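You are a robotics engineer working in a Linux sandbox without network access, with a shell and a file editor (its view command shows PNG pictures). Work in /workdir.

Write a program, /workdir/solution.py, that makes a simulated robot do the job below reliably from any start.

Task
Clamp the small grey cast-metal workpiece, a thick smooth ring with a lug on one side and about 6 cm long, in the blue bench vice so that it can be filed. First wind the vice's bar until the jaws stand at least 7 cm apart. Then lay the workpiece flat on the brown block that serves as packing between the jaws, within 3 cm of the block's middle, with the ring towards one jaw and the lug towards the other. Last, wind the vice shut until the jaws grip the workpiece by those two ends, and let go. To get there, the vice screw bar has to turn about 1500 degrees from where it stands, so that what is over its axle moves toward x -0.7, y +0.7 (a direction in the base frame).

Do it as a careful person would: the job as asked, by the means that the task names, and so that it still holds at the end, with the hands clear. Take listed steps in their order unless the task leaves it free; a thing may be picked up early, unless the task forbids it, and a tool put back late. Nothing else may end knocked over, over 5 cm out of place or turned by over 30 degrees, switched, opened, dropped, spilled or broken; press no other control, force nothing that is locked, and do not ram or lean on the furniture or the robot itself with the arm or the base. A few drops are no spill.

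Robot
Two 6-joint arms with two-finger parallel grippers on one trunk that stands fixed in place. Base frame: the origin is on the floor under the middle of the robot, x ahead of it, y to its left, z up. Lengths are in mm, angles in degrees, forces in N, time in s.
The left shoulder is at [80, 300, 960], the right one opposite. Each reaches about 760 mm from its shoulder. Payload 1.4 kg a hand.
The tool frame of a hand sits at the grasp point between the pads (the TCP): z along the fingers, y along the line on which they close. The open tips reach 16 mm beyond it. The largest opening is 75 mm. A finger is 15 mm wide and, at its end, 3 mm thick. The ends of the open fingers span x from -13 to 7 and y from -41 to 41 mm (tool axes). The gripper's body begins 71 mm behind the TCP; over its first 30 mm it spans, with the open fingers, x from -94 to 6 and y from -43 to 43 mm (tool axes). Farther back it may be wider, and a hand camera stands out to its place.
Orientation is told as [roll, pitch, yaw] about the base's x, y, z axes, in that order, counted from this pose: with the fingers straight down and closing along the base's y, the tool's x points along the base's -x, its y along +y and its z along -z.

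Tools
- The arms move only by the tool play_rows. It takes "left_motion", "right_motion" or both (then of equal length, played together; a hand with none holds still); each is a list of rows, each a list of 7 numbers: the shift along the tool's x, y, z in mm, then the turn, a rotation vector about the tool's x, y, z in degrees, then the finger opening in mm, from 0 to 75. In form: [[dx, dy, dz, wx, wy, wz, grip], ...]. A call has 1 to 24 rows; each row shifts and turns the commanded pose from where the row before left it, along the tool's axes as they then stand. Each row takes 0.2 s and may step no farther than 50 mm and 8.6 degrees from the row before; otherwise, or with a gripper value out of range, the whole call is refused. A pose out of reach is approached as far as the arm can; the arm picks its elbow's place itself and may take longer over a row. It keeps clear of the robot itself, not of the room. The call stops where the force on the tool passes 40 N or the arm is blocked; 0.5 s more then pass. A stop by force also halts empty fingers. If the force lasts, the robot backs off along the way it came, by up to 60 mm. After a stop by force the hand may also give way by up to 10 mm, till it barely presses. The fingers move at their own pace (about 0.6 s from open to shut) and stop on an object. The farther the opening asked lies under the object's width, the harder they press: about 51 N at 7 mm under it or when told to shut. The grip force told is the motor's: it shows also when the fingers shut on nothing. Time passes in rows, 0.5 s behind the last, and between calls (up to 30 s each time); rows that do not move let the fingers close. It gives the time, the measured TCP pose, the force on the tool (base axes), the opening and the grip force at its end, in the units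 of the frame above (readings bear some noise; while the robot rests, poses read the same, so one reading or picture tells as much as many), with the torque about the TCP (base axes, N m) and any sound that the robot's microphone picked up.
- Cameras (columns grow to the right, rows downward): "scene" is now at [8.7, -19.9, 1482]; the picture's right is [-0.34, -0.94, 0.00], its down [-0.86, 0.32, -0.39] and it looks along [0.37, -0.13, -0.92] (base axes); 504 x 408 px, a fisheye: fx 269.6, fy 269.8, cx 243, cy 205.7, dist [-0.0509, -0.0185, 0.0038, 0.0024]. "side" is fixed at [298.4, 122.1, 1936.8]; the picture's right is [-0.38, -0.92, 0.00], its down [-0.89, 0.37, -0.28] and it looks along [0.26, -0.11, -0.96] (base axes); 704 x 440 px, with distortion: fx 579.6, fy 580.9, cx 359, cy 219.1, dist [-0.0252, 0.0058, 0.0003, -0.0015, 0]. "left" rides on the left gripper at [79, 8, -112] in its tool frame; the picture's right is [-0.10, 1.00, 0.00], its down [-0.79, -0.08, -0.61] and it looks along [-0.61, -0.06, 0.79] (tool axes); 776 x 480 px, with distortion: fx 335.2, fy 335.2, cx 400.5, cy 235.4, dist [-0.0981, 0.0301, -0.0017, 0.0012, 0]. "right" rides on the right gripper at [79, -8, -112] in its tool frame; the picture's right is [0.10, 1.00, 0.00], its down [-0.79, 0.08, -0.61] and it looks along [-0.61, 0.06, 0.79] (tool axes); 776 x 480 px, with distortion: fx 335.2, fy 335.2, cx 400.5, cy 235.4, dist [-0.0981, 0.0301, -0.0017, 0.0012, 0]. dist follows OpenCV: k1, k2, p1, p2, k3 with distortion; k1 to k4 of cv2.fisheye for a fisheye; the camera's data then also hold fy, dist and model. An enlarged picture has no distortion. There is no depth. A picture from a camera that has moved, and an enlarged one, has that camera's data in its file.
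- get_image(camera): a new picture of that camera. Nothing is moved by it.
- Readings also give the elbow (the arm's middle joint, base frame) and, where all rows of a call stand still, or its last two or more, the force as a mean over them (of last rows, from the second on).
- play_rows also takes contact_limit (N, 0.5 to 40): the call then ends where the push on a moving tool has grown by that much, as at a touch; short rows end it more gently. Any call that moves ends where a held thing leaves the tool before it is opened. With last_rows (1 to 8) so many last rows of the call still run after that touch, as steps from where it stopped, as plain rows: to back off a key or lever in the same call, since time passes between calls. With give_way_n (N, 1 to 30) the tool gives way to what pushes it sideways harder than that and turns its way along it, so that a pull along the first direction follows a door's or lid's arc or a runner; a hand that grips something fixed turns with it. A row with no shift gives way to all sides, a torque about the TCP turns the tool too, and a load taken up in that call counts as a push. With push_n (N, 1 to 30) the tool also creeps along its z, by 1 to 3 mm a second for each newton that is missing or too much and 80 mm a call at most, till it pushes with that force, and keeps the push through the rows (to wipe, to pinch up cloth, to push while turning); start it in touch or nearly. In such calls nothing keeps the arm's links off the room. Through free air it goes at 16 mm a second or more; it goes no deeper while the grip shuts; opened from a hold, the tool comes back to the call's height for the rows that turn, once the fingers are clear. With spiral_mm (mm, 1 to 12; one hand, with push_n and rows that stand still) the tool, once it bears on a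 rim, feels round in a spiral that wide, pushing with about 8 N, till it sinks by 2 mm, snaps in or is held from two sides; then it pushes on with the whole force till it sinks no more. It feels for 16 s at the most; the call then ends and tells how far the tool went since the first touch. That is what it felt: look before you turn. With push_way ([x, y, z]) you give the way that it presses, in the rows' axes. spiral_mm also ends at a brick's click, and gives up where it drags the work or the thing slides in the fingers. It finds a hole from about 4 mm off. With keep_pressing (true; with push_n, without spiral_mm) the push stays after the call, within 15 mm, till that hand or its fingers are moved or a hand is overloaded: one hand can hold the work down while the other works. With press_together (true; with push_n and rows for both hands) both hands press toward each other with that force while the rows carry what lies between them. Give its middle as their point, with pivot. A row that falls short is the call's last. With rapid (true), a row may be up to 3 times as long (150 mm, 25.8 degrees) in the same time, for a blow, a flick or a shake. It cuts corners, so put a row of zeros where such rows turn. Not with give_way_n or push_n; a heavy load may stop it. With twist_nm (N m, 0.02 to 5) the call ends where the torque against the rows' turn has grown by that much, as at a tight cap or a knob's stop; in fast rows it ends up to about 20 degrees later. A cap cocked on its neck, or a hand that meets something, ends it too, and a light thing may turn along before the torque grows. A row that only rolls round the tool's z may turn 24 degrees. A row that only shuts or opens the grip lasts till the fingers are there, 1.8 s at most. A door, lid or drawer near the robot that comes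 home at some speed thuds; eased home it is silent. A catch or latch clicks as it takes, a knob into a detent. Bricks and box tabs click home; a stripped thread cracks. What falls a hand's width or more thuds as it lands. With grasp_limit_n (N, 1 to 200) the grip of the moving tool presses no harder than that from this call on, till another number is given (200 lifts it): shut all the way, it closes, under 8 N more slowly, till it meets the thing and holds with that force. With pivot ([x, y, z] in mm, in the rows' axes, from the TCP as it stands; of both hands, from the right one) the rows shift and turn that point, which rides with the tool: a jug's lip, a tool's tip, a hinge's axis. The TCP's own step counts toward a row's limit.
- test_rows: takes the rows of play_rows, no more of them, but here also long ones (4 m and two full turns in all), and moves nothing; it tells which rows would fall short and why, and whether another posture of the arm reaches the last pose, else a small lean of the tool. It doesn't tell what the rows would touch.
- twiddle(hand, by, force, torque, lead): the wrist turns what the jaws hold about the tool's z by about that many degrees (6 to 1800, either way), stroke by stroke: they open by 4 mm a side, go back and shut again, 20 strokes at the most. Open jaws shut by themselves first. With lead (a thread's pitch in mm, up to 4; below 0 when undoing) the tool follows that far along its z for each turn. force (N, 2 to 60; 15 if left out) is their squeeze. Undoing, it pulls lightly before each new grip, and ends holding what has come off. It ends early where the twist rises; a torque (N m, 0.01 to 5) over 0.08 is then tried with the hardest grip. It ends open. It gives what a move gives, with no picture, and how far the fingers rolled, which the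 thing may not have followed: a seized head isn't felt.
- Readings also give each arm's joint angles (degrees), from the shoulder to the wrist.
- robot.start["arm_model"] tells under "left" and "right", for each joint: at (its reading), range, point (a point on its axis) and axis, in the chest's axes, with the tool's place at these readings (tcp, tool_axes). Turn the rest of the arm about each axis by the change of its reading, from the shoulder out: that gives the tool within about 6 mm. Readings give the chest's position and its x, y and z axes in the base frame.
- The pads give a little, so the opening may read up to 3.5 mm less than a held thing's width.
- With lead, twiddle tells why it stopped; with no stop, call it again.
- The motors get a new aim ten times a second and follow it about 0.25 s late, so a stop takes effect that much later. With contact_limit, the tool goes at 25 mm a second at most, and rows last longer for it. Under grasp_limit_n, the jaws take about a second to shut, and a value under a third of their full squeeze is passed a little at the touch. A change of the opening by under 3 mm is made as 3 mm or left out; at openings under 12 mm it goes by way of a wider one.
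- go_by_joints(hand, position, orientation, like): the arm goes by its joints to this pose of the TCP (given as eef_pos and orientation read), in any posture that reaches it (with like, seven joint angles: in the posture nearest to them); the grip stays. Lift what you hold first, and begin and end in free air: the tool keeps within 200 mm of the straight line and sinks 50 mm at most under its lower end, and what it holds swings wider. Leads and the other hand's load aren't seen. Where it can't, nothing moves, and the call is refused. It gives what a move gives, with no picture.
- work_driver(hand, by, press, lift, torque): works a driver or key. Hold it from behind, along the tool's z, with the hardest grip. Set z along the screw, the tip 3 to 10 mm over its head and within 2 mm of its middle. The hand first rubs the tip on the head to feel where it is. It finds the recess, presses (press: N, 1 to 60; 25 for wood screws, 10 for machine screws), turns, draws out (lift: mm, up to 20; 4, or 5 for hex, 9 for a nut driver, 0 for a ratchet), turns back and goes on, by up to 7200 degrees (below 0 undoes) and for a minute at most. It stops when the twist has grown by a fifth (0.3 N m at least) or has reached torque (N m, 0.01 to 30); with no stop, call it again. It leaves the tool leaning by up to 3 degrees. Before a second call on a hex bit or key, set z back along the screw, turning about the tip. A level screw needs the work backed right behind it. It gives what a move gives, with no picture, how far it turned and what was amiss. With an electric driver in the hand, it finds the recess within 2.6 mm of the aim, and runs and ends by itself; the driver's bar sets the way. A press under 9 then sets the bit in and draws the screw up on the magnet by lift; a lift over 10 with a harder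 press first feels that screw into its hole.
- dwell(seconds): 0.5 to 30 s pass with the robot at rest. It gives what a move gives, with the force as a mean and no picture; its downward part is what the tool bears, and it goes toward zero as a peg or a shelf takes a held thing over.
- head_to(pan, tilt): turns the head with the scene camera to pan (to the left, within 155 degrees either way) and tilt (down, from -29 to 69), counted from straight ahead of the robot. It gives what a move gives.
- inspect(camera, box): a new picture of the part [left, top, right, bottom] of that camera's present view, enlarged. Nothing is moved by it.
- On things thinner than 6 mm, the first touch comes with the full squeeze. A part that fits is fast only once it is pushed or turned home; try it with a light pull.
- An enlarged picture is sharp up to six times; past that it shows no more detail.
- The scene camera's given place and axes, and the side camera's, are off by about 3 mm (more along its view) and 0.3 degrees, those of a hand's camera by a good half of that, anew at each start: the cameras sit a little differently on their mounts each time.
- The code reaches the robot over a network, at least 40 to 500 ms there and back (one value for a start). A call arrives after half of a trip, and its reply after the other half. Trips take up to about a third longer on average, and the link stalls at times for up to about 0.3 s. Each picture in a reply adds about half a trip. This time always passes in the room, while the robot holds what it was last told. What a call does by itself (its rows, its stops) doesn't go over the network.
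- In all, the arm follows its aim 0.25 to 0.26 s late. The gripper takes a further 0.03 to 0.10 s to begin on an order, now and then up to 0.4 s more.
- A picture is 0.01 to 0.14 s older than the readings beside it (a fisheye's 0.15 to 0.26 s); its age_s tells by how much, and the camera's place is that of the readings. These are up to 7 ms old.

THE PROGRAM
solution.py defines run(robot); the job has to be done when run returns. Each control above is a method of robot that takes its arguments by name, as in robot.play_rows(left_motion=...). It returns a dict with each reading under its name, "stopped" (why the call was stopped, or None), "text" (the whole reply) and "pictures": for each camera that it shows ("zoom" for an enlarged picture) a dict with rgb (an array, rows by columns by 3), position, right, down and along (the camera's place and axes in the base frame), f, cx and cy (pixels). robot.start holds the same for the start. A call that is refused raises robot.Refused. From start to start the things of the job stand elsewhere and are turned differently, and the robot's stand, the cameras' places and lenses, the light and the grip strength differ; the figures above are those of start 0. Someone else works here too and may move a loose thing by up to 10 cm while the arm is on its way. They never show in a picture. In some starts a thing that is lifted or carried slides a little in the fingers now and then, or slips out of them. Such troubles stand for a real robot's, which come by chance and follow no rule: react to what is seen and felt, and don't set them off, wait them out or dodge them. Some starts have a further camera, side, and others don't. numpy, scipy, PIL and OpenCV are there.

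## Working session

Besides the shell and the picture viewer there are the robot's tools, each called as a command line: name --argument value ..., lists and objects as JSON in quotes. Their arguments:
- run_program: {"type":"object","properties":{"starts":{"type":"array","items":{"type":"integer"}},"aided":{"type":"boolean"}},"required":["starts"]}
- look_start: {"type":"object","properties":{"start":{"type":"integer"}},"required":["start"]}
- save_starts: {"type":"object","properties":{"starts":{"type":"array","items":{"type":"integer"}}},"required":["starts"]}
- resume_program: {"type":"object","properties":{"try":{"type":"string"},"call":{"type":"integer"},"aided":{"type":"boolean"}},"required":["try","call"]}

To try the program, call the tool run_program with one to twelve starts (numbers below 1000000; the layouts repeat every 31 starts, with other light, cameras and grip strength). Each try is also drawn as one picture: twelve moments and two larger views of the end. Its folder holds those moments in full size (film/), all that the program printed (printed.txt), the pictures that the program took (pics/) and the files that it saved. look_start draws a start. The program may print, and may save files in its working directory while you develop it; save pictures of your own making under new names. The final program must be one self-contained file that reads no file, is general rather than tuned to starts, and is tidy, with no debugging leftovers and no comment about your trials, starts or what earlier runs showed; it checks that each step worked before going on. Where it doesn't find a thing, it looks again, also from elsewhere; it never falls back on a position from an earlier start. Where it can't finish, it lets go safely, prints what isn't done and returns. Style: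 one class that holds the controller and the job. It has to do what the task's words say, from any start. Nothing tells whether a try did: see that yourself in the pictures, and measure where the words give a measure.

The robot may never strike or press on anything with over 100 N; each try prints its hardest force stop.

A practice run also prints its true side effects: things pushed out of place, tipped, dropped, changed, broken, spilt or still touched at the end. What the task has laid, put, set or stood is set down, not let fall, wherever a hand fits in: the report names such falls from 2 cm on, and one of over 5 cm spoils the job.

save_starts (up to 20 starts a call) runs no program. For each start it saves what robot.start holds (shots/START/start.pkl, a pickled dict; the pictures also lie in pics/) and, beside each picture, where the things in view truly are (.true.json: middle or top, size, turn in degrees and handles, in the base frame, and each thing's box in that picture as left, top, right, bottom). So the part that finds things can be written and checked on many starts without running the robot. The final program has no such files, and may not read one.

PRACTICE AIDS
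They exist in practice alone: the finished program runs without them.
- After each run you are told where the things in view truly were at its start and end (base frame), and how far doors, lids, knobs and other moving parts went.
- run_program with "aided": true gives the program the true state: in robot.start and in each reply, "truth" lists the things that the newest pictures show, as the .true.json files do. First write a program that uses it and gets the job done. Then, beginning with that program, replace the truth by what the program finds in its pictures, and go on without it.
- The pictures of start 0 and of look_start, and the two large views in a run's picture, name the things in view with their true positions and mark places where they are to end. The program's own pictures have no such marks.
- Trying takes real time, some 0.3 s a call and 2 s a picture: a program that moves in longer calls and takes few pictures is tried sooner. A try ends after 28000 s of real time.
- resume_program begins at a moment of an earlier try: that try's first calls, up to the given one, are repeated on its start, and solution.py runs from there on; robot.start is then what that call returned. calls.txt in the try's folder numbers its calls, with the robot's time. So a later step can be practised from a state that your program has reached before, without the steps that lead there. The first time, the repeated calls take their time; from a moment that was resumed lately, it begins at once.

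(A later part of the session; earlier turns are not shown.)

```bash
cd /workdir && cat dev/job.py
```

```text
# --------------------------------------------------------------------------------------- job

class ViceJob:
    """The controller and the job."""

    def __init__(self, robot):
        self.robot = robot
        self.reading = robot.start
        chest = np.array(robot.start["chest position"])
        self.mount = {hand: chest + (60.0, -300.0 * MIRROR[hand], 0.0) for hand in HANDS}
        self.aim = {hand: self.read_joints(hand) for hand in HANDS}
        self.wish = dict(self.aim)
        self.lag = {hand: np.zeros(6) for hand in HANDS}
        self.held = {hand: None for hand in HANDS}
        self.opening = {hand: OPEN for hand in HANDS}
        self.home = {hand: PARKED.copy() for hand in HANDS}
        # What the readings miss: an offset for each joint and a shift of the arm's mount.
        self.error = {hand: np.zeros(9) for hand in HANDS}
        self.doubt = {hand: variances(1, 1, 1, 2.5, 2.5, 2.5, 4, 4, 4) for hand in HANDS}
        self.sighted_at = {hand: PARKED for hand in HANDS}
        self.scene = None
        self.vice = np.eye(4)
        self.scene_to_vice = np.eye(4)
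        self.gap = 0.0
        self.bar = 0.0
        self.crank, self.finger = None, 0.0
        self.piece = None
        self.clutter, self.stages, self.stations = None, [], {}

    # ---------------------------------------------------------------------------- the arms

    def read_joints(self, hand):
        angles = np.array(self.reading[hand + "_joint angles"])[[0, 1, 3, 4, 5, 6]] - (0, 0, 0, 0, 90, 0)
        return angles * (MIRROR[hand], 1, 1, 1, MIRROR[hand], MIRROR[hand])

    def joints(self, hand):
        return self.read_joints(hand) + self.error[hand][:6]

    def target(self, hand):
        """The true joints at which the arm was last told to be."""
        return self.wish[hand] + self.error[hand][:6]

    def mount_pose(self, hand):
        return inverse(self.vice) @ shift(self.mount[hand] + self.error[hand][6:])

    def tool(self, hand, joints=None):
        return self.mount_pose(hand) @ forward(self.joints(hand) if joints is None else joints)

    def solve(self, hand, poses):
        return backward(inverse(self.mount_pose(hand)) @ poses)

    def softness(self, hand, joints):
        """The degrees that each joint gives for each newton of push along each of the vice's axes."""
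        nudged = self.tool(hand, joints[..., None, :] + np.degrees(1e-4) * np.eye(6))[..., :3, 3]
        levers = (nudged - self.tool(hand, joints)[..., None, :3, 3]) / 1e-4 / 1000.0
        return np.degrees(levers / STIFFNESS[:, None])

    def push(self, hand):
        """The force that the tool exerts, as the joints' giving tells it."""
        giving = self.aim[hand] - self.read_joints(hand)
        return np.linalg.lstsq(self.softness(hand, self.joints(hand)), giving, rcond=None)[0]

    def room_in_joints(self, hand, joints):
        return np.minimum(joint_room(joints), joint_room(joints - self.error[hand][:6]) + 2.0)

    def move(self, hand, path, speed=40.0, opening=None, rest=0):
        """Go through these true joint postures at no more than speed mm a row."""
        if opening is not None:
            self.opening[hand] = float(opening)
        wishes = np.atleast_2d(path) - self.error[hand][:6]
        aims = np.clip(backward(displaced(forward(wishes), self.lag[hand])), JOINT_LOW, JOINT_HIGH)
        aims = self.paced(np.vstack([self.aim[hand], aims]), speed)
        self.wish[hand] = wishes[-1]
        aims = np.vstack([aims] + [aims[-1]] * rest)
        poses = forward(aims)
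        steps = six_of(inverse(poses[:-1]) @ poses[1:])
        for first in range(0, len(steps), 24):
            rows = [[*step.tolist(), self.opening[hand]] for step in steps[first:first + 24]]
            self.reading = self.robot.play_rows(**{hand + "_motion": rows})
            self.aim[hand] = aims[first + len(rows)]
            if self.reading["stopped"]:
                self.aim[hand] = self.wish[hand] = self.read_joints(hand)
                self.lag[hand] = np.zeros(6)
                raise RuntimeError(self.reading["stopped"])

    @staticmethod
    def paced(postures, speed):
        """The same path in even steps, each of which fits into one row."""
        fine = np.vstack([postures[:1]] + [np.linspace(start, end, int(np.abs(end - start).max()) + 2)[1:]
                                           for start, end in zip(postures, postures[1:])])
        poses = forward(fine)
        steps = six_of(inverse(poses[:-1]) @ poses[1:])
        effort = np.max([np.linalg.norm(steps[:, :3], axis=1) / speed, np.linalg.norm(steps[:, 3:], axis=1) / 8.0,
                         np.abs(np.diff(fine, axis=0)).max(1) / 8.0], axis=0)
        spent = np.concatenate([[0.0], np.cumsum(effort + 1e-9)])
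        marks = np.linspace(0.0, spent[-1], int(spent[-1]) + 2)
        return np.stack([np.interp(marks, spent, joint) for joint in fine.T], axis=1)

    def slide(self, hand, pose, speed=15.0):
        """Take the tool straight to this pose in the vice frame."""
        self.move(hand, self.solve(hand, straight(self.tool(hand, self.target(hand)), pose)), speed)

    def approach(self, hand, pose, parts=(0.45, 0.75), tolerance=1.5, tries=4):
        """Slide to this pose in stages, leading the soft arm by as much as it was last seen to trail."""
        start = self.tool(hand)
        for number, part in enumerate([*parts] + [1.0] * tries):
            miss = difference(self.tool(hand, self.solve(hand, pose)), self.tool(hand))
            if number > len(parts) and np.linalg.norm(miss * (1, 1, 1, 2, 2, 2)) < 1.3 * tolerance:
                break
            self.lag[hand] = difference(forward(self.aim[hand]), forward(self.read_joints(hand)))
            self.wish[hand] = self.read_joints(hand)
            self.slide(hand, displaced(start, part * difference(pose, start)), 9.0)

    def set_opening(self, hand, opening):
        self.move(hand, self.target(hand), opening=opening, rest=1)

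    def surroundings(self):
        """All that a travelling hand keeps away from, with room for low things on the bench and tall ones beside it."""
        swept = cylinder(BAR_HALF + 3, -6, 6, count=12)[:, ::-1] + hub_at(self.gap)
        blocks = [corners((BENCH_EDGE, 900), (-190, 1500), (-900, 25)), swept,
                  corners((60, 900), (-1000, -190), (-900, 135)), corners((330, 900), (-1000, 1500), (0, 320))]
        return vice_pieces(self.gap) + [solid(points, "wood", "room") for points in blocks] + self.trunk()

    def trunk(self):
        height = self.mount["left"][2]
        blocks = [corners((-120, 115), (-380, 380), (0, height - 60)), corners((-120, 10), (-60, 60), (0, height + 600))]
        return placed([solid(points, "steel", "robot") for points in blocks], inverse(self.vice))

    def body_balls(self, hand, joints, opening):
        """Middles in the vice frame and radii of balls that make up the hand and the forearm."""
        balls = hand_balls(hand, opening)
        if self.held[hand] is not None:
            load = np.c_[apply(self.held[hand], WORKPIECE_BALLS[:, :3]), WORKPIECE_BALLS[:, 3]]
            balls = np.vstack([hand_balls(hand, 2 * RING_RADIUS), load])
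        elbow, wrist, _ = arm_points(joints)
        arm = np.stack([elbow + part * (wrist - elbow) for part in (0.0, 0.25, 0.5, 0.75, 1.0)], axis=-2)
        middles = np.concatenate([apply(forward(joints), balls[:, :3]), arm], axis=-2)
        return apply(self.mount_pose(hand), middles), np.concatenate([balls[:, 3], np.full(5, 42.0)])

    def clearance(self, hand, joints, opening, pieces):
        middles, radii = self.body_balls(hand, joints, opening)
        return (np.minimum(distance_to(pieces, middles), self.from_clutter(middles)) - radii).min(-1)

    def from_clutter(self, points):
        """The distance of each point from the loose things on the bench."""
        if self.clutter is None:
            return np.full(points.shape[:-1], 1e3)
        corner, step, distances = self.clutter
        cells = np.clip(((points[..., :2] - corner) / step).round().astype(int), 0, len(distances) - 1)
        aside, above = distances[cells[..., 1], cells[..., 0]], points[..., 2] - CLUTTER_HEIGHT
        return np.where(aside > 0, np.hypot(aside, np.maximum(above, 0.0)), above)

    def route(self, hand, goal):
        """The shortest clear way through the joints to this posture, over raised and folded postures if need be."""
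        pieces, opening = self.surroundings(), self.opening[hand]
        stops = [self.target(hand), goal]
        for end in stops[:2]:
            stops += [end - (0, up, 0, 0, 0, 0) for up in (8, 20, 35)] + [np.append(end[0], PARKED[1:])]
            stops += [self.solve(hand, self.tool(hand, end) @ shift((0.0, 0.0, -back))) for back in (40, 90)]
            raised = [shift(up * UP) @ self.tool(hand, end) for up in (50, 110)]
            stops += [self.solve(hand, pose @ shift((0.0, 0.0, -back))) for pose in raised for back in (0, 40)]
        stops = stops[:2] + [stop for stop in stops[2:] if joint_room(stop) > 0]
        ends = np.array(stops[:2])
        room_at_ends = self.clearance(hand, ends, opening, pieces)

        def crowding(leg):
            from_ends = np.linalg.norm(forward(leg)[:, None, :3, 3] - forward(ends)[:, :3, 3], axis=2)
            needed = np.minimum((room_at_ends - 3.0 + 0.15 * from_ends).min(1), 30.0)
            return max((needed - self.clearance(hand, leg, opening, pieces)).max(), 0.0)

        queue, done = [(0.0, True, [0])], set()
        while True:
            cost, checked, way = heapq.heappop(queue)
            if way[-1] in done:
                continue
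            if not checked:
                penalty = 100.0 * crowding(np.linspace(stops[way[-2]], stops[way[-1]], 24))
                heapq.heappush(queue, (cost + penalty, True, way))
            elif way[-1] == 1:
                if cost > 2000.0:
                    raise RuntimeError(f"the {hand} arm has no clear way")
                return np.array([stops[stop] for stop in way[1:]])
            else:
                done.add(way[-1])
                for stop in set(range(len(stops))) - done:
                    length = np.abs(stops[stop] - stops[way[-1]]).max() + 3.0
                    heapq.heappush(queue, (cost + length, False, way + [stop]))

    def travel(self, hand, goal, speed=45.0):
        """Go to this posture by a clear way."""
        way = self.route(hand, goal)
        self.lag[hand] = np.zeros(6)
        self.move(hand, way, speed)

    def park(self, hand):
        self.travel(hand, self.home[hand])

    def fold_arms(self):
        """From the start: shut the fingers, draw back, then go up and out of the scene camera's way."""
        for hand in HANDS:
            start, self.home[hand][0] = self.tool(hand), self.joints(hand)[0]
            outward = (start[:3, 3] - self.mount[hand]) * (1.0, 1.0, 0.0)
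            back = -unit(outward) * np.clip(np.linalg.norm(outward) - 230.0, 0.0, 70.0)
            poses = np.array([shift(back + 10.0 * UP) @ start, shift(back + 110.0 * UP) @ start])
            self.set_opening(hand, 0.0)
            self.move(hand, np.vstack([self.solve(hand, poses), self.home[hand]]))

    # ------------------------------------------------------------------------------- looking

    def turn_head(self, pan, tilt):
        self.reading = self.robot.head_to(pan=float(pan), tilt=float(np.clip(tilt, 0.0, 68.0)))
        self.scene = view_of(self.robot.get_image(camera="scene")["pictures"]["scene"])

    def enlarge(self, pixel, half):
        """An enlarged view about this pixel of the scene camera, with the arms marked as hiding what is behind them."""
        size = np.array(self.scene["hidden"].shape[::-1])
        pixel = np.clip(pixel, half, size - half - 1)
        box = [int(value) for value in (*(pixel - half), *(pixel + half))]
        view = view_of(self.robot.inspect(camera="scene", box=box)["pictures"]["zoom"])
        back = inverse(camera_pose(view)) @ self.vice
        for hand in HANDS:
            middles, radii = self.body_balls(hand, self.joints(hand), self.opening[hand])
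            hulls = [apply(self.tool(hand), hull) for hull in hand_hulls(self.opening[hand])]
            hulls += [middle + radius * np.vstack([circle(1.0, 8), np.eye(3), -np.eye(3)])
                      for middle, radius in zip(middles, radii) if radius > 0]
            hide(view, [apply(back, hull) for hull in hulls], 0.008)
        return view

    def look_at(self, point, half):
        """An enlarged view of what lies within half mm of this point, and the camera's pose in the vice frame."""
        local = apply(inverse(self.scene_to_vice @ camera_pose(self.scene)), [point])[0]
        pixels = np.clip(self.scene["f"] * half / np.linalg.norm(local), len(self.scene["hidden"][0]) / 12, 150)
        view = self.enlarge(project(self.scene, local), pixels)
        return view, self.scene_to_vice @ camera_pose(view)

    def adopt_vice(self, view, camera, gap):
        self.scene_to_vice, self.gap = camera @ inverse(camera_pose(view)), gap
        seen = inverse(self.scene_to_vice)
        self.vice = flat_pose(*apply(seen, [(0, 0, 70)])[0] - (0, 0, 70), heading(seen[:3, 0]))

    def find_vice(self):
        for pan, tilt in ((8, 45), (35, 40), (-25, 40), (8, 25), (70, 45), (-60, 45)):
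            self.turn_head(pan, tilt)
            for pixel in vice_candidates(self.scene):
                view = self.enlarge(pixel, 0.22 * self.scene["f"])
                camera, gap, found = search_vice(view)
                if found > 0.62:
                    self.adopt_vice(view, camera, gap)
                    sight = apply(self.vice, [(60.0, 110.0, 40.0)])[0] - self.scene["position"]
                    self.turn_head(heading(sight), np.degrees(np.arcsin(-unit(sight)[2])))
                    self.clear_the_view()
                    view, camera = self.look_at((0.0, 0.0, 65.0), 150.0)
                    fits = [fit_vice(view, camera, gap + wider, None, True) for wider in (-5.0, 0.0, 5.0)]
                    camera, gap, found = max(fits, key=lambda fit: fit[2])
                    if found > 0.62:
                        self.adopt_vice(view, camera, gap)
                        self.bar = find_bar(view, camera, gap)[0]
                        return
        raise RuntimeError("the vice was not found")

    def clear_the_view(self):
        """Swing the parked arms outward till they hide neither the vice nor the bench beside it."""
        eye = apply(inverse(self.vice), [self.scene["position"]])
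        watched = np.vstack([corners((0, 350), (-100, 400), (0,)), corners((-170,), (-90, 90), (-30, 130))])
        cone = [solid(np.vstack([eye, watched]), "wood", "sight")]
        for hand in HANDS:
            homes = self.home[hand] + np.outer(np.arange(0, 81, 10), (-MIRROR[hand], 0, 0, 0, 0, 0))
            homes = homes[np.abs(homes[:, 0]) <= max(80, abs(homes[0, 0]))]
            free = np.minimum(self.clearance(hand, homes, AJAR, cone), 10.0)
< truncated lines 272-353 >
...turns, spread, self.fixtures())

    def find_workpiece(self):
        """Look for the workpiece where it last was, then all over the bench and on the block."""
        places = [np.array([x, y, 0.0]) for x in (90.0, 280.0) for y in (-130.0, 180.0, 370.0, 560.0)]
        last = np.array([60.0, 120.0, 0.0]) if self.piece is None else self.piece[:3, 3]
        places.append(np.array([-self.gap / 2, 0.0, BLOCK_TOP]))
        places.sort(key=lambda place: np.linalg.norm(place - last))
        for place in places:
            view, camera = self.look_at(place + 10.0 * UP, 125.0)
            seen = self.spot_workpiece(view, camera, place)
            if seen.ring > 0.65 and seen.lug > 0.5:
                self.piece = seen.pose
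                return
        raise RuntimeError("the workpiece was not found")

    def spot_workpiece(self, view, camera, place):
        candidates = ring_candidates(view, camera, place, 55.0 if place[2] else 150.0, place[2], 3)
        return best_of([search_workpiece(view, camera, ring, self.fixtures()) for ring in candidates], shift(place))

    def survey_bench(self):
        """Map the other loose things, which differ from the wood in tint, and choose free places to set the workpiece on."""
        middle, half, step = np.array([130.0, 200.0]), 380.0, 2.0
        view, camera = self.look_at((*middle, 0.0), 300.0)
        back = inverse(camera)
        hide(view, [apply(back, piece["points"]) for piece in vice_pieces(self.gap, self.bar)], 0.008)
        open_to_view = top_view(view, camera, middle, half, step, 8.0)[2]
        hide(view, [apply(back @ self.piece, WORKPIECE_POINTS)], 0.005)
        layers, points, visible = top_view(view, camera, middle, half, step, 8.0)
        on_bench = distance_to(BENCH, points - 40.0 * UP) < -16.0
        tint = cv2.GaussianBlur(layers[..., 0], (0, 0), 1.0)
        tint -= np.median(tint[visible & on_bench])
        taken = ((tint > 0.028) | (tint < -0.055)) & visible & on_bench
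        taken = cv2.morphologyEx(taken.astype(np.uint8), cv2.MORPH_OPEN, np.ones((3, 3), np.uint8))
        self.clutter = (middle - half, step, step * cv2.distanceTransform(1 - taken, cv2.DIST_L2, 5))
        free = (open_to_view & on_bench & (taken == 0)).astype(np.uint8)
        room = np.minimum(step * cv2.distanceTransform(free, cv2.DIST_L2, 5), distance_to(vice_pieces(self.gap), points))
        reach = np.min([np.linalg.norm(points - self.mount_pose(hand)[:3, 3], axis=-1) for hand in HANDS], axis=0)
        badness = np.maximum(reach, 560.0) + 0.3 * np.linalg.norm(points, axis=-1) + 4.0 * np.maximum(62.0 - room, 0.0)
        badness[room < 32.0] = np.inf
        self.stages, self.stations = [], {}
        while len(self.stages) < 4 and np.isfinite(badness.min()):
            self.stages.append(points.reshape(-1, 3)[badness.argmin()] * (1.0, 1.0, 0.0))
            badness[np.linalg.norm(points - self.stages[-1], axis=-1) < 30.0] = np.inf

    # ------------------------------------------------------------------------------- winding

    @staticmethod
    def crank_poses(rotation, angles, gaps, back=0.0):
        """Tool poses with the shut fingertips through the bar's plane, at these angles about the screw."""
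        angles, gaps = np.broadcast_arrays(np.atleast_1d(angles), gaps)
        spot = hub_at(0.0) + np.outer(gaps + back, (-1.0, 0.0, 0.0)) + CRANK_RADIUS * spoke(angles)
        return frame(rotation, spot - rotation @ CRANK_POINT)

    def plan_crank(self):
        """The hand, and its fixed turn in the vice frame, that goes round the screw with the most room."""
        angles, gaps = corners(np.arange(0, 360, 30), (48.0, 80.0)).T
        others, best = BENCH + self.trunk(), (0.0, None, None)
        for hand, azimuth, tilt, roll in itertools.product(HANDS, range(-30, 31, 10), range(60, 101, 10), range(-90, 91, 15)):
            rotation = hand_turn(azimuth, tilt, roll)
            poses = self.crank_poses(rotation, angles, gaps)
            joints = self.solve(hand, np.vstack([poses, self.crank_poses(rotation, angles, gaps, CRANK_STANDOFF)]))
            score = min(joint_room(joints).min() / 12.0, joint_room(joints - (0, 0, 15, 0, 0, 0)).min() / 5.0,
                        (90.0 - np.abs(joints[:, 4]).max()) / 25.0, 1.2)
            if score > best[0]:
                middles, radii = self.body_balls(hand, joints[:len(poses)], 0.0)
                shank = np.linalg.norm(middles[0] - apply(poses[0], [CRANK_POINT]), axis=1) > 42.0
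                before_bar = hub_at(0.0)[0] - gaps[:, None] - middles[..., 0] - radii
                room = min((distance_to(vice_pieces(0.0)[len(FIXED_HALF):], middles + np.outer(gaps, (1, 0, 0))[:, None])
                            - radii).min(), (distance_to(others, middles) - radii).min(), before_bar[:, shank].min())
                score = min(score, room / 10.0) + (rotation[0] @ FINGER_AXIS - 1.0)
                if score > best[0]:
                    best = (score, hand, rotation)
        if best[1] is None:
            raise RuntimeError("neither hand can go round the vice's screw")
        return best[1:]

    def reach_for_bar(self):
        """Put the shut fingertips through the bar's plane, midway between its two arms."""
        hand, rotation = self.crank
        self.finger = wrap(self.bar + 90.0, 180.0)
        self.bar = self.finger + 90.0
        self.set_opening(hand, 0.0)
        for back, angle in ((CRANK_STANDOFF, 0.0), (CRANK_STANDOFF, self.finger)):
            stand = self.crank_poses(rotation, angle, self.gap, back)[0]
            self.travel(hand, self.solve(hand, stand))
            self.sight_vice(hand)
        self.approach(hand, stand, (), 3.0)
        self.slide(hand, self.crank_poses(rotation, self.finger, self.gap)[0])

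    def bar_and_gap(self, finger):
        """Where the bar and the jaw stand once the fingertips have come round to this angle."""
        bar = np.clip(self.bar, finger + CRANK_LEAD, finger + 180.0 - CRANK_LEAD)
        return bar, self.gap + (bar - self.bar) / DEGREES_PER_MM

    def push_bar(self, by, twist):
        """Take the fingertips round the screw, leaning on the bar with this twist (N m); gives the twist felt."""
        hand, rotation = self.crank
        angles = self.finger + np.linspace(0.0, by, int(abs(by) / 5) + 2)[1:]
        joints = self.solve(hand, self.crank_poses(rotation, angles, self.bar_and_gap(angles)[1]))
        force = 1000.0 / CRANK_RADIUS * (twist * spoke(angles + 90.0) + 0.6 * abs(twist) * spoke(angles))
        self.lag[hand] = np.zeros(6)
        self.move(hand, joints + np.einsum("njk,nk->nj", self.softness(hand, joints), force), 22.0)
        spot = apply(self.tool(hand), [CRANK_POINT])[0] - hub_at(self.gap)
        self.finger = angles[-1] + wrap(np.degrees(np.arctan2(spot[1], spot[2])) - angles[-1])
        self.bar, self.gap = self.bar_and_gap(self.finger)
        return np.cross(self.push(hand), spot)[0] / 1000.0

    def leave_bar(self):
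        hand, rotation = self.crank
        self.push_bar(0.0, 0.0)
        self.push_bar(0.5 * (self.bar - 90.0 - self.finger), 0.0)
        self.slide(hand, self.crank_poses(rotation, self.finger, self.gap, CRANK_STANDOFF)[0])
        self.park(hand)

    # ------------------------------------------------------------- planning the workpiece's moves

    def pose_costs(self, hand, poses, opening):
        """For each tool pose, how tight it is for the joints, the reach and the things about; endless if it won't do."""
        joints = self.solve(hand, poses)
        costs, possible = np.full(joints.shape[:-1], np.inf), self.room_in_joints(hand, joints) > 0.1
        joints = joints[possible]
        slack = (UPPER_ARM + FOREARM) * (1.0 - np.cos(np.radians(joints[:, 2] - ELBOW_STRAIGHT) / 2))
        room = joint_room(joints + (0, 0, 1, 0, 0, 0) * np.maximum(90.0 - joints[:, 2:3], 0.0))
        clear = self.clearance(hand, joints, opening, self.fixtures())
        tightness = 8.0 * np.exp(-slack / 7.0) + 8.0 * np.exp(-room / 5.0) + 20.0 * np.exp(-np.maximum(clear, 0) / 3.0)
        costs[possible] = np.where(clear > 2.5, tightness, np.inf)
        return costs

    def station_table(self, place, offset=0.0):
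        """For each hand, azimuth and tilt: the cost of pinching the ring at this place, the lift and the way out."""
        azimuths, tilts = np.meshgrid(AZIMUTHS + offset, TILTS, indexing="ij")
        costs, lifts = np.full((2, *tilts.shape), np.inf), np.zeros((2, *tilts.shape))
        ways, parts = np.zeros((2, *tilts.shape, 3)), np.array([0.2, 0.5, 1.0])[:, None, None]
        for number, hand in enumerate(HANDS):
            inward = (self.mount_pose(hand)[:3, 3] - place) * (place[2] < BLOCK_TOP / 2, 1.0, 0.0)
            for lift in LIFTS:
                poses = pinch_pose(place, azimuths, tilts, lift)
                base = self.pose_costs(hand, poses, AJAR) + 0.8 * (lift - LIFTS[0]) + np.abs(tilts - 30.0) / 25.0
                cells = np.nonzero(base < costs[number])
                poses, base = poses[cells], base[cells]
                base += 0.4 * self.pose_costs(hand, shift(parts * drawn_back(poses)) @ poses, AJAR).max(0)
                for aside in (0.0, 30.0, 70.0):
                    way = 48.0 * UP + aside * unit(inward)
                    total = base + aside / 50.0 + 0.4 * self.pose_costs(hand, shift(parts * way) @ poses, 36.0).max(0)
                    better = total < costs[number][cells]
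                    chosen = (number, cells[0][better], cells[1][better])
                    costs[chosen], lifts[chosen], ways[chosen] = total[better], lift, way
        return costs, lifts, ways

    def lying_costs(self, place):
        """For each yaw, how tightly the workpiece would lie at this place."""
        points = apply(frame(turn_about(2, AZIMUTHS), place + 7.0 * UP), WORKPIECE_POINTS)
        walls = [piece for piece in vice_pieces(self.gap) if piece["part"] != "block"]
        room = np.minimum(distance_to(walls, points), self.from_clutter(points)).min(1)
        return np.where(room > 4.5, 10.0 * np.exp(-np.maximum(room, 0) / 4.0), np.inf)

    def plan_move(self):
        """The first pick and put of the cheapest series that leaves the workpiece along the screw on the block.

        Also gives that series' cost, and for each free place on the bench the usual cost from there on.
        """
        offset = (LUG_END + EAR_END) / 2
        on_block = [(np.array([-self.gap / 2 - sense * offset, y, BLOCK_TOP]), (1 - sense) * len(AZIMUTHS) // 4)
                    for y in (0.0, 18.0, -18.0) for sense in (1, -1)]
        places = [place for place, _ in on_block] + self.stages
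        for place in places:
            if tuple(place) not in self.stations:
                self.stations[tuple(place)] = self.station_table(place)
        tables = [self.stations[tuple(place)] for place in places]
        yaw = heading(self.piece[:3, 0])
        here = self.station_table(self.piece[:3, 3], yaw)
        # Axes: place, hand, the workpiece's yaw, the hand's azimuth from that yaw, tilt.
        steps = np.arange(len(AZIMUTHS))
        stations = np.array([table[0] for table in tables])[:, :, (steps[:, None] + steps) % len(steps)]
        skew = np.abs(wrap(AZIMUTHS, 180.0))[:, None]
        pinching = 10.0 + np.where(skew < 51.0, np.maximum(skew - 25.0, 0.0) ** 2 / 90.0, np.inf)
        tipping = np.abs(TILTS[:, None] - TILTS)
        tipping = np.where(tipping < 14.0, 0.25 * tipping, np.inf)
        lying = np.array([self.lying_costs(place) for place in places])
        onward = np.full(lying.shape, np.inf)
        for number, (place, goal) in enumerate(on_block):
            onward[number, goal] = 0.1 * abs(place[1]) + 1.5 * (goal > 0)
        for _ in range(5):
            putting = stations + (lying + onward)[:, None, :, None, None]
            carrying = pinching + (putting.min((0, 2))[..., None, :] + tipping).min(-1)
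            onward = np.minimum(onward, (stations + carrying[:, None]).min((1, 3, 4)))
        totals = here[0] + carrying
        side, turned, lean = first = np.unravel_index(totals.argmin(), totals.shape)
        choices = putting[:, side, :, turned] + tipping[lean]
        number, laid, put_lean = np.unravel_index(choices.argmin(), choices.shape)
        second = (side, (laid + turned) % len(steps), put_lean)
        pick = Station(HANDS[side], self.piece[:3, 3], yaw + AZIMUTHS[turned], TILTS[lean], here[1][first], here[2][first])
        put = Station(HANDS[side], places[number], AZIMUTHS[second[1]], TILTS[put_lean],
                      tables[number][1][second], tables[number][2][second])
        return pick, put, AZIMUTHS[laid], totals.min(), np.minimum(onward[len(on_block):], 150.0).mean(1)

    # ------------------------------------------------------------------------ moving the workpiece

    def pick_up(self, station):
        hand = station.hand
        pose = pinch_pose(*station[1:5])
        self.opening[hand] = AJAR
        self.travel(hand, self.solve(hand, shift(drawn_back(pose)) @ pose))
        seen = self.sight_workpiece(hand)
        turned = wrap(heading(seen[:3, 0]) - heading(self.piece[:3, 0]))
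        if np.linalg.norm(seen[:3, 3] - self.piece[:3, 3]) > 12.0 or abs(turned) > 12.0:
            raise RuntimeError("the workpiece has been moved")
        pose = pinch_pose(seen[:3, 3], *station[2:5])
        self.approach(hand, pose)
        held = inverse(self.tool(hand)) @ seen
        self.set_opening(hand, 0.0)
        if not 28.0 < self.reading[hand + "_finger_gap"] < 42.0:
            raise RuntimeError("the fingers did not shut on the ring")
        self.held[hand] = shift((0.0, -held[1, 3], 0.0)) @ held
        self.lag[hand] = np.zeros(6)
        self.slide(hand, shift(station.way) @ pose, 9.0)

    def setting_pose(self, station, yaw):
        """The tool's pose that sets the workpiece, as it sits in the fingers, on the station's place at this yaw."""
        pose, held = pinch_pose(*station[1:5]), self.held[station.hand]
        pose = frame(turn_about(2, yaw - heading((pose @ held)[:3, 0]))) @ pose
        ring = apply(pose @ held, [UP * RING_HEIGHT / 2])[0]
        lowest = min(apply(pose @ held, WORKPIECE_POINTS)[:, 2].min() - 0.6,
                     apply(pose, [TIP_CORNER])[0, 2] - station.lift + 1.0)
        return shift(station.place - (*ring[:2], lowest)) @ pose

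    def put_down(self, station, yaw):
        hand = station.hand
        self.travel(hand, self.solve(hand, shift(station.way) @ self.setting_pose(station, yaw)), 25.0)
        seen = self.sight_load(hand)
        pose = self.setting_pose(station, yaw)
        self.approach(hand, shift(0.85 * station.way) @ pose, (), 2.5)
        self.approach(hand, pose, tries=2)
        laid = self.tool(hand) @ self.held[hand]
        self.held[hand] = None
        self.set_opening(hand, AJAR)
        self.piece = flat_pose(*apply(laid, [UP * RING_HEIGHT / 2])[0, :2], station.place[2], heading(laid[:3, 0]))
        self.slide(hand, shift(drawn_back(pose)) @ pose, 9.0)
```

```bash
cd /workdir && sed -n 362,478p dev/core.py
```

```text
    cover = np.zeros_like(view["hidden"])
    for hull in hulls:
        if hull[:, 2].min() > 5:
            cv2.fillConvexPoly(cover, cv2.convexHull(project(view, hull).astype(np.int32)), 1)
    size = 2 * int(margin * view["f"]) + 1
    view["hidden"] |= cv2.dilate(cover, np.ones((size, size), np.uint8))


def in_sight(view, points):
    pixels = project(view, points)
    size = np.array(view["hidden"].shape[::-1])
    inside = (points[..., 2] > 20) & (pixels > 3).all(-1) & (pixels < size - 4).all(-1)
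    pixels = np.clip(pixels, 0, size - 1).astype(int)
    return inside & (view["hidden"][pixels[..., 1], pixels[..., 0]] == 0)


def first_hit(pieces, eye, points):
    """Along the rays from the eye through the points: depth of the first piece past the point, and its number."""
    rays = points - eye
    nearest, which = np.full(len(rays), np.inf), np.full(len(rays), -1)
    for number, piece in enumerate(pieces):
        planes = piece["planes"]
        slope = planes[:, :3] @ rays.T
        slope[np.abs(slope) < 1e-9] = 1e-9
        cut = -(planes[:, :3] @ eye + planes[:, 3])[:, None] / slope
        enter, leave = np.where(slope < 0, cut, -np.inf).max(0), np.where(slope > 0, cut, np.inf).min(0)
        hit = (enter < leave) & (enter > 0) & (enter < nearest)
        nearest[hit], which[hit] = enter[hit], number
    return (nearest - 1) * np.linalg.norm(rays, axis=1), which


def pick(edges, keep):
    return {name: values[keep] for name, values in edges.items()}


def joined(*sets):
    return {name: np.concatenate([edges[name] for edges in sets]) for name in sets[0]}


def outline(pieces, eye, step=2.5):
    """Visible points on the pieces' outlines, with normals that point to the less blue side."""
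    points, normals, owners = [], [], []
    for number, piece in enumerate(pieces):
        front = piece["faces"][:, :3] @ eye + piece["faces"][:, 3] > 0
        edges = piece["edges"][front[piece["edges"][:, 2]] != front[piece["edges"][:, 3]]]
        start, way = piece["points"][edges[:, 0]], np.diff(piece["points"][edges[:, :2]], axis=1)[:, 0]
        normal = unit(np.cross(way, start - eye))
        normal *= np.sign(((start - piece["points"].mean(0)) * normal).sum(1))[:, None]
        counts = (np.linalg.norm(way, axis=1) / step + 0.7).astype(int)
        edge = np.repeat(np.arange(len(edges)), counts)
        part = (np.arange(len(edge)) - (np.cumsum(counts) - counts)[edge] + 0.5) / counts[edge]
        points.append(start[edge] + part[:, None] * way[edge] + normal[edge] * piece["rounding"])
        normals.append(normal[edge])
        owners.append(np.full(len(edge), number))
    points, normals, owners = np.vstack(points), np.vstack(normals), np.concatenate(owners)
    rounding = np.array([piece["rounding"] for piece in pieces])[owners]
    inner = first_hit(pieces, eye, points - normals)[1]
    depth, outer = first_hit(pieces, eye, points + normals * (1.0 + 0.45 * rounding[:, None]))
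    ranks = {"blue": 2, "cast": 1, "steel": 0, "wood": 0, "cork": -1}
    blueness = np.array([ranks[piece["stuff"]] for piece in pieces] + [0])
    sign = np.sign(blueness[owners] - blueness[outer])
    edges = dict(point=points, normal=normals * sign[:, None], layer=np.zeros(len(points), int),
                 part=np.array([piece["part"] for piece in pieces])[owners])
    return pick(edges, (inner == owners) & (depth > -3 - rounding) & (sign != 0))


def workpiece_edges(pose, eye, others=()):
    """The workpiece's outline, and the rims of its bright top faces with normals to the darker side."""
    own = placed(WORKPIECE, pose)
    pieces = own + list(others)
    edges = outline(pieces, eye, 1.5)
    sets = [pick(edges, np.isin(edges["part"], ("ring", "lug", "ears")))]
    for part, x, z, radius, sense in (("ring", 0, 17.6, HOLE_RADIUS, -1), ("ring", 0, 17.2, RING_RADIUS, 1),
                                      ("lug", 35, 11.8, 2.6, -1), ("lug", 35, 11.4, 6.0, 1)):
        spokes = circle(1.0, int(4 * radius))
        points = apply(pose, spokes * radius + (x, 0, z))
        normals = sense * spokes @ pose[:3, :3].T
        sight = unit(points - eye)
        keep = first_hit(pieces, eye, points + pose[:3, 2] * 1.2)[0] > -1.0
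        if sense > 0:
            keep &= ((normals * sight).sum(1) < -0.1) & (np.abs(spokes[:, 0]) < 0.93)
        across = unit(np.cross(np.cross(pose[:3, 2], normals), sight))
        across *= np.sign((across * normals).sum(1))[:, None]
        sets.append(pick(dict(point=points, normal=across, layer=np.ones(len(points), int),
                              part=np.full(len(points), part)), keep))
    return joined(*sets)


def seen_from(view, camera, edges):
    """The edges that the view shows, with their pixels and their normals in the picture."""
    back = inverse(camera)
    edges = pick(edges, in_sight(view, apply(back, edges["point"])))
    pixels = project(view, apply(back, edges["point"]))
    beside = project(view, apply(back, edges["point"] + 0.2 * edges["normal"]))
    return dict(edges, pixel=pixels, across=unit(beside - pixels))


def slopes(view, blur):
    """For both layers, the way downhill at each pixel, nearly of length one on a clear edge."""
    smooth = cv2.GaussianBlur(view["layers"][..., :2], (0, 0), blur)
    slope = -np.stack(np.gradient(smooth, axis=(1, 0)), -1)
    slope /= np.linalg.norm(slope, axis=-1, keepdims=True) + 0.012 / blur
    return slope.reshape(*smooth.shape[:2], 4).astype(np.float32)


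def agreement(field, edges, offsets):
    """How well the picture's slopes agree with the edges when these are moved by each pixel offset."""
    weights = (np.eye(2)[edges["layer"]][:, :, None] * edges["across"][:, None]).reshape(-1, 4)
    scores = [np.einsum("onk,nk->o", sample(field, edges["pixel"] + some[:, None]), weights)
              for some in np.array_split(offsets, len(offsets) // 4000 + 1)]
    return np.concatenate(scores) / len(weights)


def pixel_grid(reach, step):
    span = np.arange(-int(reach / step), int(reach / step) + 1) * step
    return corners(span, span)
```

```bash
cd /workdir && sed -n 268,358p dev/job.py; cat dev/hook.py dev/build.sh dev/exp1.py dev/exp3.py dev/exp5.py dev/off.py dev/t_plan.py
```

```text
        for hand in HANDS:
            homes = self.home[hand] + np.outer(np.arange(0, 81, 10), (-MIRROR[hand], 0, 0, 0, 0, 0))
            homes = homes[np.abs(homes[:, 0]) <= max(80, abs(homes[0, 0]))]
            free = np.minimum(self.clearance(hand, homes, AJAR, cone), 10.0)
            if free.argmax() > 0:
                self.home[hand] = homes[free.argmax()]
                self.park(hand)

    def measure_vice(self):
        """Look at the jaws' opening and the bar's angle again."""
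        view, camera = self.look_at((-15.0, 0.0, 65.0), 150.0)
        fits = [fit_vice(view, camera, gap, None, False) for gap in self.gap + np.arange(-9.0, 9.1, 4.5)]
        if max(fit[2] for fit in fits) < 0.65:
            fits += [fit_vice(view, camera, gap, None, False) for gap in np.arange(44.0, 83.0, 4.0)]
        camera, gap, found = max(fits, key=lambda fit: fit[2])
        if found < 0.5:
            raise RuntimeError("the vice's opening could not be measured")
        self.gap, self.bar = gap, find_bar(view, camera, gap)[0]

    def hand_view(self, hand):
        """A picture of the hand's camera with the fingers marked, and the camera's pose in the tool frame."""
        view = view_of(self.robot.get_image(camera=hand)["pictures"][hand])
        rotation = Rotation.from_euler("xyz", self.reading[hand + "_orientation"], degrees=True).as_matrix()
        on_tool = inverse(frame(rotation @ turn_about(1, 180.0), self.reading[hand + "_eef_pos"])) @ camera_pose(view)
        hide(view, [apply(inverse(on_tool), hull) for hull in hand_hulls(self.reading[hand + "_finger_gap"])], 0.03)
        return view, on_tool

    def camera_model(self, hand, on_tool):
        """The hand camera's pose in the vice frame, and how it moves with each of the arm's errors."""
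        def pose(error):
            mount = inverse(self.vice) @ shift(self.mount[hand] + error[6:])
            return mount @ forward(self.read_joints(hand) + error[:6]) @ on_tool
        camera = pose(self.error[hand])
        slope = [six_of(inverse(camera) @ pose(self.error[hand] + 0.01 * axis)) / 0.01 for axis in np.eye(9)]
        return camera, np.array(slope).T

    def correct_errors(self, hand, slope, miss, information, looseness):
        """Kalman step on the arm's errors, given a measured miss, the information on it and the landmark's own doubt."""
        information = np.linalg.solve(np.eye(6) + information @ looseness, information)
        self.doubt[hand] = np.linalg.inv(np.linalg.inv(self.doubt[hand]) + slope.T @ information @ slope)
        self.error[hand] = self.error[hand] + self.doubt[hand] @ slope.T @ information @ miss

    def sight_vice(self, hand):
        """Take a picture with the hand's camera and learn from the vice in it where the hand truly is."""
        view, on_tool = self.hand_view(hand)
        moved = min(np.linalg.norm(self.read_joints(hand) - self.sighted_at[hand]) / 60.0, 1.0)
        self.doubt[hand] = self.doubt[hand] + moved * variances(0.1, 0.2, 0.2, 0.5, 0.5, 0.5, 1.5, 1.5, 1.5)
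        self.sighted_at[hand] = self.read_joints(hand)
        camera, slope = self.camera_model(hand, on_tool)
        masked = dict(view, hidden=view["hidden"].copy())
        if self.held[hand] is not None:
            hide(masked, [apply(inverse(on_tool) @ self.held[hand], WORKPIECE_POINTS)], 0.03)
        seen, information, found = fit_hand_camera(masked, camera, slope @ self.doubt[hand] @ slope.T, self.fixtures())
        if found > 0.55:
            self.correct_errors(hand, slope, six_of(inverse(camera) @ seen), information,
                                variances(0.5, 0.5, 0.5, 0.1, 0.1, 0.1))
        return view, on_tool

    def fixtures(self):
        return vice_pieces(self.gap, self.bar) + BENCH

    def sight_workpiece(self, hand):
        """Where the workpiece lies as this hand sees it; it serves as a landmark for the arm's errors, too."""
        view, on_tool = self.sight_vice(hand)
        camera, slope = self.camera_model(hand, on_tool)
        slope = -lever_matrix(inverse(self.piece) @ camera) @ slope
        looseness = variances(2.5, 2.5, 1.0, 0.3, 0.3, 3.0)
        spread = slope @ self.doubt[hand] @ slope.T + looseness
        reach = min(3.0 * np.sqrt(spread[:3, :3].trace() / 3) + 4.0, 36.0)
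        seen = track_workpiece(view, camera, self.piece, reach, np.outer((-12, 0, 12), UP), spread, self.fixtures())
        if seen.ring < 0.6:
            raise RuntimeError("the workpiece is not where it was seen")
        self.correct_errors(hand, slope, six_of(inverse(self.piece) @ seen.pose), seen.information, looseness)
        pose = self.tool(hand) @ on_tool @ inverse(camera) @ seen.pose
        middle = apply(pose, [UP * RING_HEIGHT / 2])[0]
        return flat_pose(*middle - UP * RING_HEIGHT / 2, heading(pose[:3, 0]))

    def sight_load(self, hand):
        """See how the workpiece sits in the fingers."""
        view, on_tool = self.sight_vice(hand)
        tool = self.tool(hand)
        closing = self.held[hand][1, :3]
        turns = [pitch * closing + yaw * UP for pitch in (-12, 0, 12) for yaw in (-12, 0, 12)]
        along_pads = lever_matrix(frame(self.held[hand][:3, :3].T))
        spread = along_pads @ variances(4, 1, 4, 1, 5, 1) @ along_pads.T + variances(0, 0, 0, 0, 0, 4)
        return track_workpiece(view, tool @ on_tool, tool @ self.held[hand], 10.0, turns, spread, self.fixtures())

    def find_workpiece(self):
        """Look for the workpiece where it last was, then all over the bench and on the block."""
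        places = [np.array([x, y, 0.0]) for x in (90.0, 280.0) for y in (-130.0, 180.0, 370.0, 560.0)]
        last = np.array([60.0, 120.0, 0.0]) if self.piece is None else self.piece[:3, 3]


# ---- development only
import pickle, time, traceback
np.set_printoptions(precision=1, suppress=True, linewidth=200)


class Spy:
    def __init__(self, robot):
        self.robot, self.start, self.Refused = robot, robot.start, robot.Refused
        self.log, self.truth, self.job, self.n = [], {}, None, 0
        self.note(robot.start)

    def note(self, reply):
        for thing in reply.get("truth") or []:
            self.truth[thing["name"]] = thing

    def __getattr__(self, name):
        def call(**kwargs):
            reply = getattr(self.robot, name)(**kwargs)
            self.n += 1
            self.note(reply)
            state = {k: pickle.loads(pickle.dumps(v)) for k, v in vars(self.job).items() if k not in ("robot", "scene", "reading")} if self.job else {}
            if self.job:
                state["reading"] = {k: v for k, v in self.job.reading.items() if k != "pictures"}
            self.log.append(dict(n=self.n, name=name, kwargs=kwargs, reply=reply, state=state))
            if reply.get("stopped"):
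                print(f"  #{self.n} STOP", reply["stopped"])
            return reply
        return call

    def save(self):
        pickle.dump(self.log, open("log.pkl", "wb"))


def traced(name, show):
    plain = getattr(ViceJob, name)
    def method(self, *args, **kwargs):
        began = time.process_time()
        result = plain(self, *args, **kwargs)
        print(f"#{self.robot.n} t={self.reading.get('time_s', 0):.0f} cpu={time.process_time() - began:.1f} {name}:", show(self, result, *args))
        return result
    setattr(ViceJob, name, method)


def true_now(job):
    return [job.robot.truth.get(name, {}).get("now") for name in ("vice screw bar", "vice jaw")]


plain_fit_hand_camera = fit_hand_camera
def fit_hand_camera(view, camera, spread, pieces):
    result = plain_fit_hand_camera(view, camera, spread, pieces)
    tcp = np.array([[-8.0, 67.0, 137.0]])
    print("   hand fit: found %.2f" % result[2], "cam miss", six_of(inverse(camera) @ result[0]), "tcp miss", (apply(result[0], tcp) - apply(camera, tcp))[0],
          "sigma", np.sqrt(np.diag(np.linalg.inv(result[1] + 1e-6 * np.eye(6)))))
    return result


traced("find_vice", lambda j, r: (six_of(j.vice), round(j.gap, 1), j.bar))
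traced("measure_vice", lambda j, r: (round(j.gap, 1), j.bar, true_now(j)))
traced("sight_vice", lambda j, r, hand, *a: (hand, r, j.error[hand]))
traced("plan_crank", lambda j, r: (r[0], r[1][:, 2].round(2) * 10, r[1][:, 0].round(2) * 10))


def crank_line(j, r, by, twist):
    hand = j.crank[0]
    spot = apply(j.tool(hand), [CRANK_POINT])[0] - hub_at(j.gap)
    return "by %.0f ff %.2f felt %.2f finger %.0f bar %.0f gap %.1f R %.0f x %.1f" % (by, twist, r, j.finger, j.bar, j.gap, np.hypot(*spot[1:]), spot[0]), true_now(j), j.push(hand)


traced("push_bar", crank_line)
#!/bin/bash
# build.sh            -> final file;  build.sh dev/expX.py -> with hook and that experiment's run()
cd /workdir
if [ -z "$1" ]; then cat dev/core.py dev/job.py > solution.py; else cat dev/core.py dev/job.py dev/hook.py "$1" > solution.py; fi
python3 -c "import ast;ast.parse(open('/workdir/solution.py').read())" && wc -l solution.py


def run(robot):
    spy = Spy(robot)
    j = spy.job = ViceJob(spy)
    try:
        j.fold_arms(); j.find_vice()
        j.crank = j.plan_crank(); hand = j.crank[0]
        j.reach_for_bar()
        tw = j.push_bar(70, 0)
        tw = j.push_bar(40, 0.1)
        while j.gap < 74:
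            tw += 0.5 * (j.push_bar(100, tw) - tw)
        j.leave_bar()
        print("believed", round(j.gap, 1), j.bar % 180)
        j.measure_vice()
    except Exception:
        traceback.print_exc(file=__import__("sys").stdout)
    spy.save()


def true_piece(j):
    t = j.robot.truth["cast alloy bracket"]
    return flat_pose(*t["centre"][:2], t["foot_top_z"][0], t["yaw"] + 180) @ shift((-10, 0, 0))


def run(robot):
    spy = Spy(robot)
    j = spy.job = ViceJob(spy)
    try:
        j.fold_arms(); j.find_vice()
        hand = "left"
        j.set_opening(hand, 0)
        # camera test
        R = hand_turn(-20, 72, 0)
        j.travel(hand, j.solve(hand, frame(R, (150, 130, 95))))
        j.settle(hand); j.sight_vice(hand); j.sight_vice(hand)
        for z in (75, 65, 60, 55, 50, 45, 40, 35):
            j.slide(hand, frame(R, (150, 130, z)))
            print(z, "tcp", j.tool(hand)[:3, 3], "cam", apply(j.tool(hand), [(85.5, 8, -120.5)])[0], "give", j.aim[hand] - j.read_joints(hand), j.push(hand))
        j.slide(hand, frame(R, (150, 130, 95)))
        j.park(hand)
        j.look_at((200, 160, 10), 130)
        P = inverse(j.vice) @ true_piece(j)
        mount = j.mount_pose(hand)[:3, 3]
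        out = unit((P[:3, 3] - mount) * (1, 1, 0)); az = heading(out)
        print("piece", six_of(P), "r", np.linalg.norm((P[:3, 3] - mount)[:2]))
        R = hand_turn(az + 4, 73, 58)
        tip = np.array([6.5, -3.0, 16.0])
        def pose(f, z): return frame(R, P[:3, 3] * (1, 1, 0) + out * f + (0, 0, z) - R @ tip)
        print("joints", j.solve(hand, pose(-11, 18)), j.clearance(hand, j.solve(hand, pose(-11, 18)), 0, BENCH))
        j.travel(hand, j.solve(hand, pose(-40, 50))); j.settle(hand); j.sight_vice(hand)
        j.slide(hand, pose(-12, 28)); j.settle(hand); j.sight_vice(hand)
        for f, z in ((-10, 28), (-10, 20), (-10, 14), (-10, 8), (-20, 8), (-30, 8), (-45, 8), (-45, 40)):
            j.slide(hand, pose(f, z), 6.0)
            j.hand_view(hand)
            print(f, z, "tip", apply(j.tool(hand), [tip])[0], "give", j.aim[hand] - j.read_joints(hand), j.push(hand), "elbow", j.aim[hand][2].round(), "piece", six_of(inverse(j.vice) @ true_piece(j)))
    except Exception:
        traceback.print_exc(file=__import__("sys").stdout)
    spy.save()


def run(robot):
    spy = Spy(robot)
    j = spy.job = ViceJob(spy)
    j.fold_arms()
    j.turn_head(25, 45)
    hand = "left"
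    for az, t, r, o in ((-30, 90, 0, 75), (-30, 90, 90, 75), (-30, 90, 0, 0), (-30, 90, 90, 0), (-30, 90, -90, 50), (-30, 40, 0, 50)):
        j.move(hand, j.solve(hand, frame(hand_turn(az, t, r), (520, 60, 1150))), opening=o, rest=2)
        p = apply(inverse(camera_pose(j.scene)) @ j.tool(hand), [(-20, 0, -80)])[0]
        j.enlarge(project(j.scene, p), 80)
        j.hand_view(hand)
    spy.save()
import sys,time;sys.path.insert(0,'/workdir/dev')
exec(open('/workdir/dev/core.py').read()+open('/workdir/dev/job.py').read())
from vis import truth,vice_T,mont,pickle
from types import SimpleNamespace
def wp_T(tr):
    t=[t for t in tr if t['name']=='cast alloy bracket'][0]
    return flat_pose(*t['centre'][:2],t['foot_top_z'][0],t['yaw']+180)@shift((-10,0,0))
def offline(s):
    j=ViceJob(SimpleNamespace(start=pickle.load(open(f'/workdir/shots/{s}/start.pkl','rb'))))
    j.vice=vice_T(truth(s));j.gap=50.;j.bar=30.
    for h in HANDS: j.aim[h]=PARKED.copy()
    return j
from off import *
np.set_printoptions(precision=0,suppress=True,linewidth=200)
L=pickle.load(open('/workdir/runs/008_start4/log.pkl','rb'));e=L[-1]
ref=offline(4);vars(ref).update({k:v for k,v in e['state'].items() if k in('vice','scene_to_vice','gap','bar')})
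v=view_of(e['reply']['pictures']['zoom'])
def prepared(s,gap=75.):
    j=offline(s);j.wish=dict(j.aim);j.gap=gap;j.bar=90.
    j.look_at=lambda *a:(dict(v,hidden=v['hidden'].copy()),ref.scene_to_vice@camera_pose(v))
    j.piece=inverse(ref.vice)@wp_T(truth(4));j.survey_bench()
    j.piece=inverse(j.vice)@wp_T(truth(s));j.piece[2,3]=0
    return j
def show(st): return '%s %s az%.0f t%.0f l%.0f w%.0f'%(st.hand[0],st.place,wrap(st.azimuth),st.tilt,st.lift,np.hypot(*st.way[:2]))
if __name__=='__main__':
  for s in [int(a) for a in sys.argv[1:]] or range(31):
    j=prepared(s);t=time.time();out=[]
    print(s,'yaw %.0f'%heading(j.piece[:3,0]),'stages',[tuple(p[:2].astype(int).tolist()) for p in j.stages],end=' ')
    for k in range(5):
        pick,put,yaw,cost,st=j.plan_move()
        if k==0: print(st,'%.1fs'%(time.time()-t))
        if not np.isfinite(cost):
            print('    none')
            if k: break
            j.piece=flat_pose(*j.stages[st.argmin()],heading(j.piece[:3,0]));continue
        print('    %.0f:'%cost,show(pick),'->',show(put),'yaw',yaw)
        j.piece=flat_pose(*put.place,yaw)
        if put.place[2] and yaw%180==0: break
```

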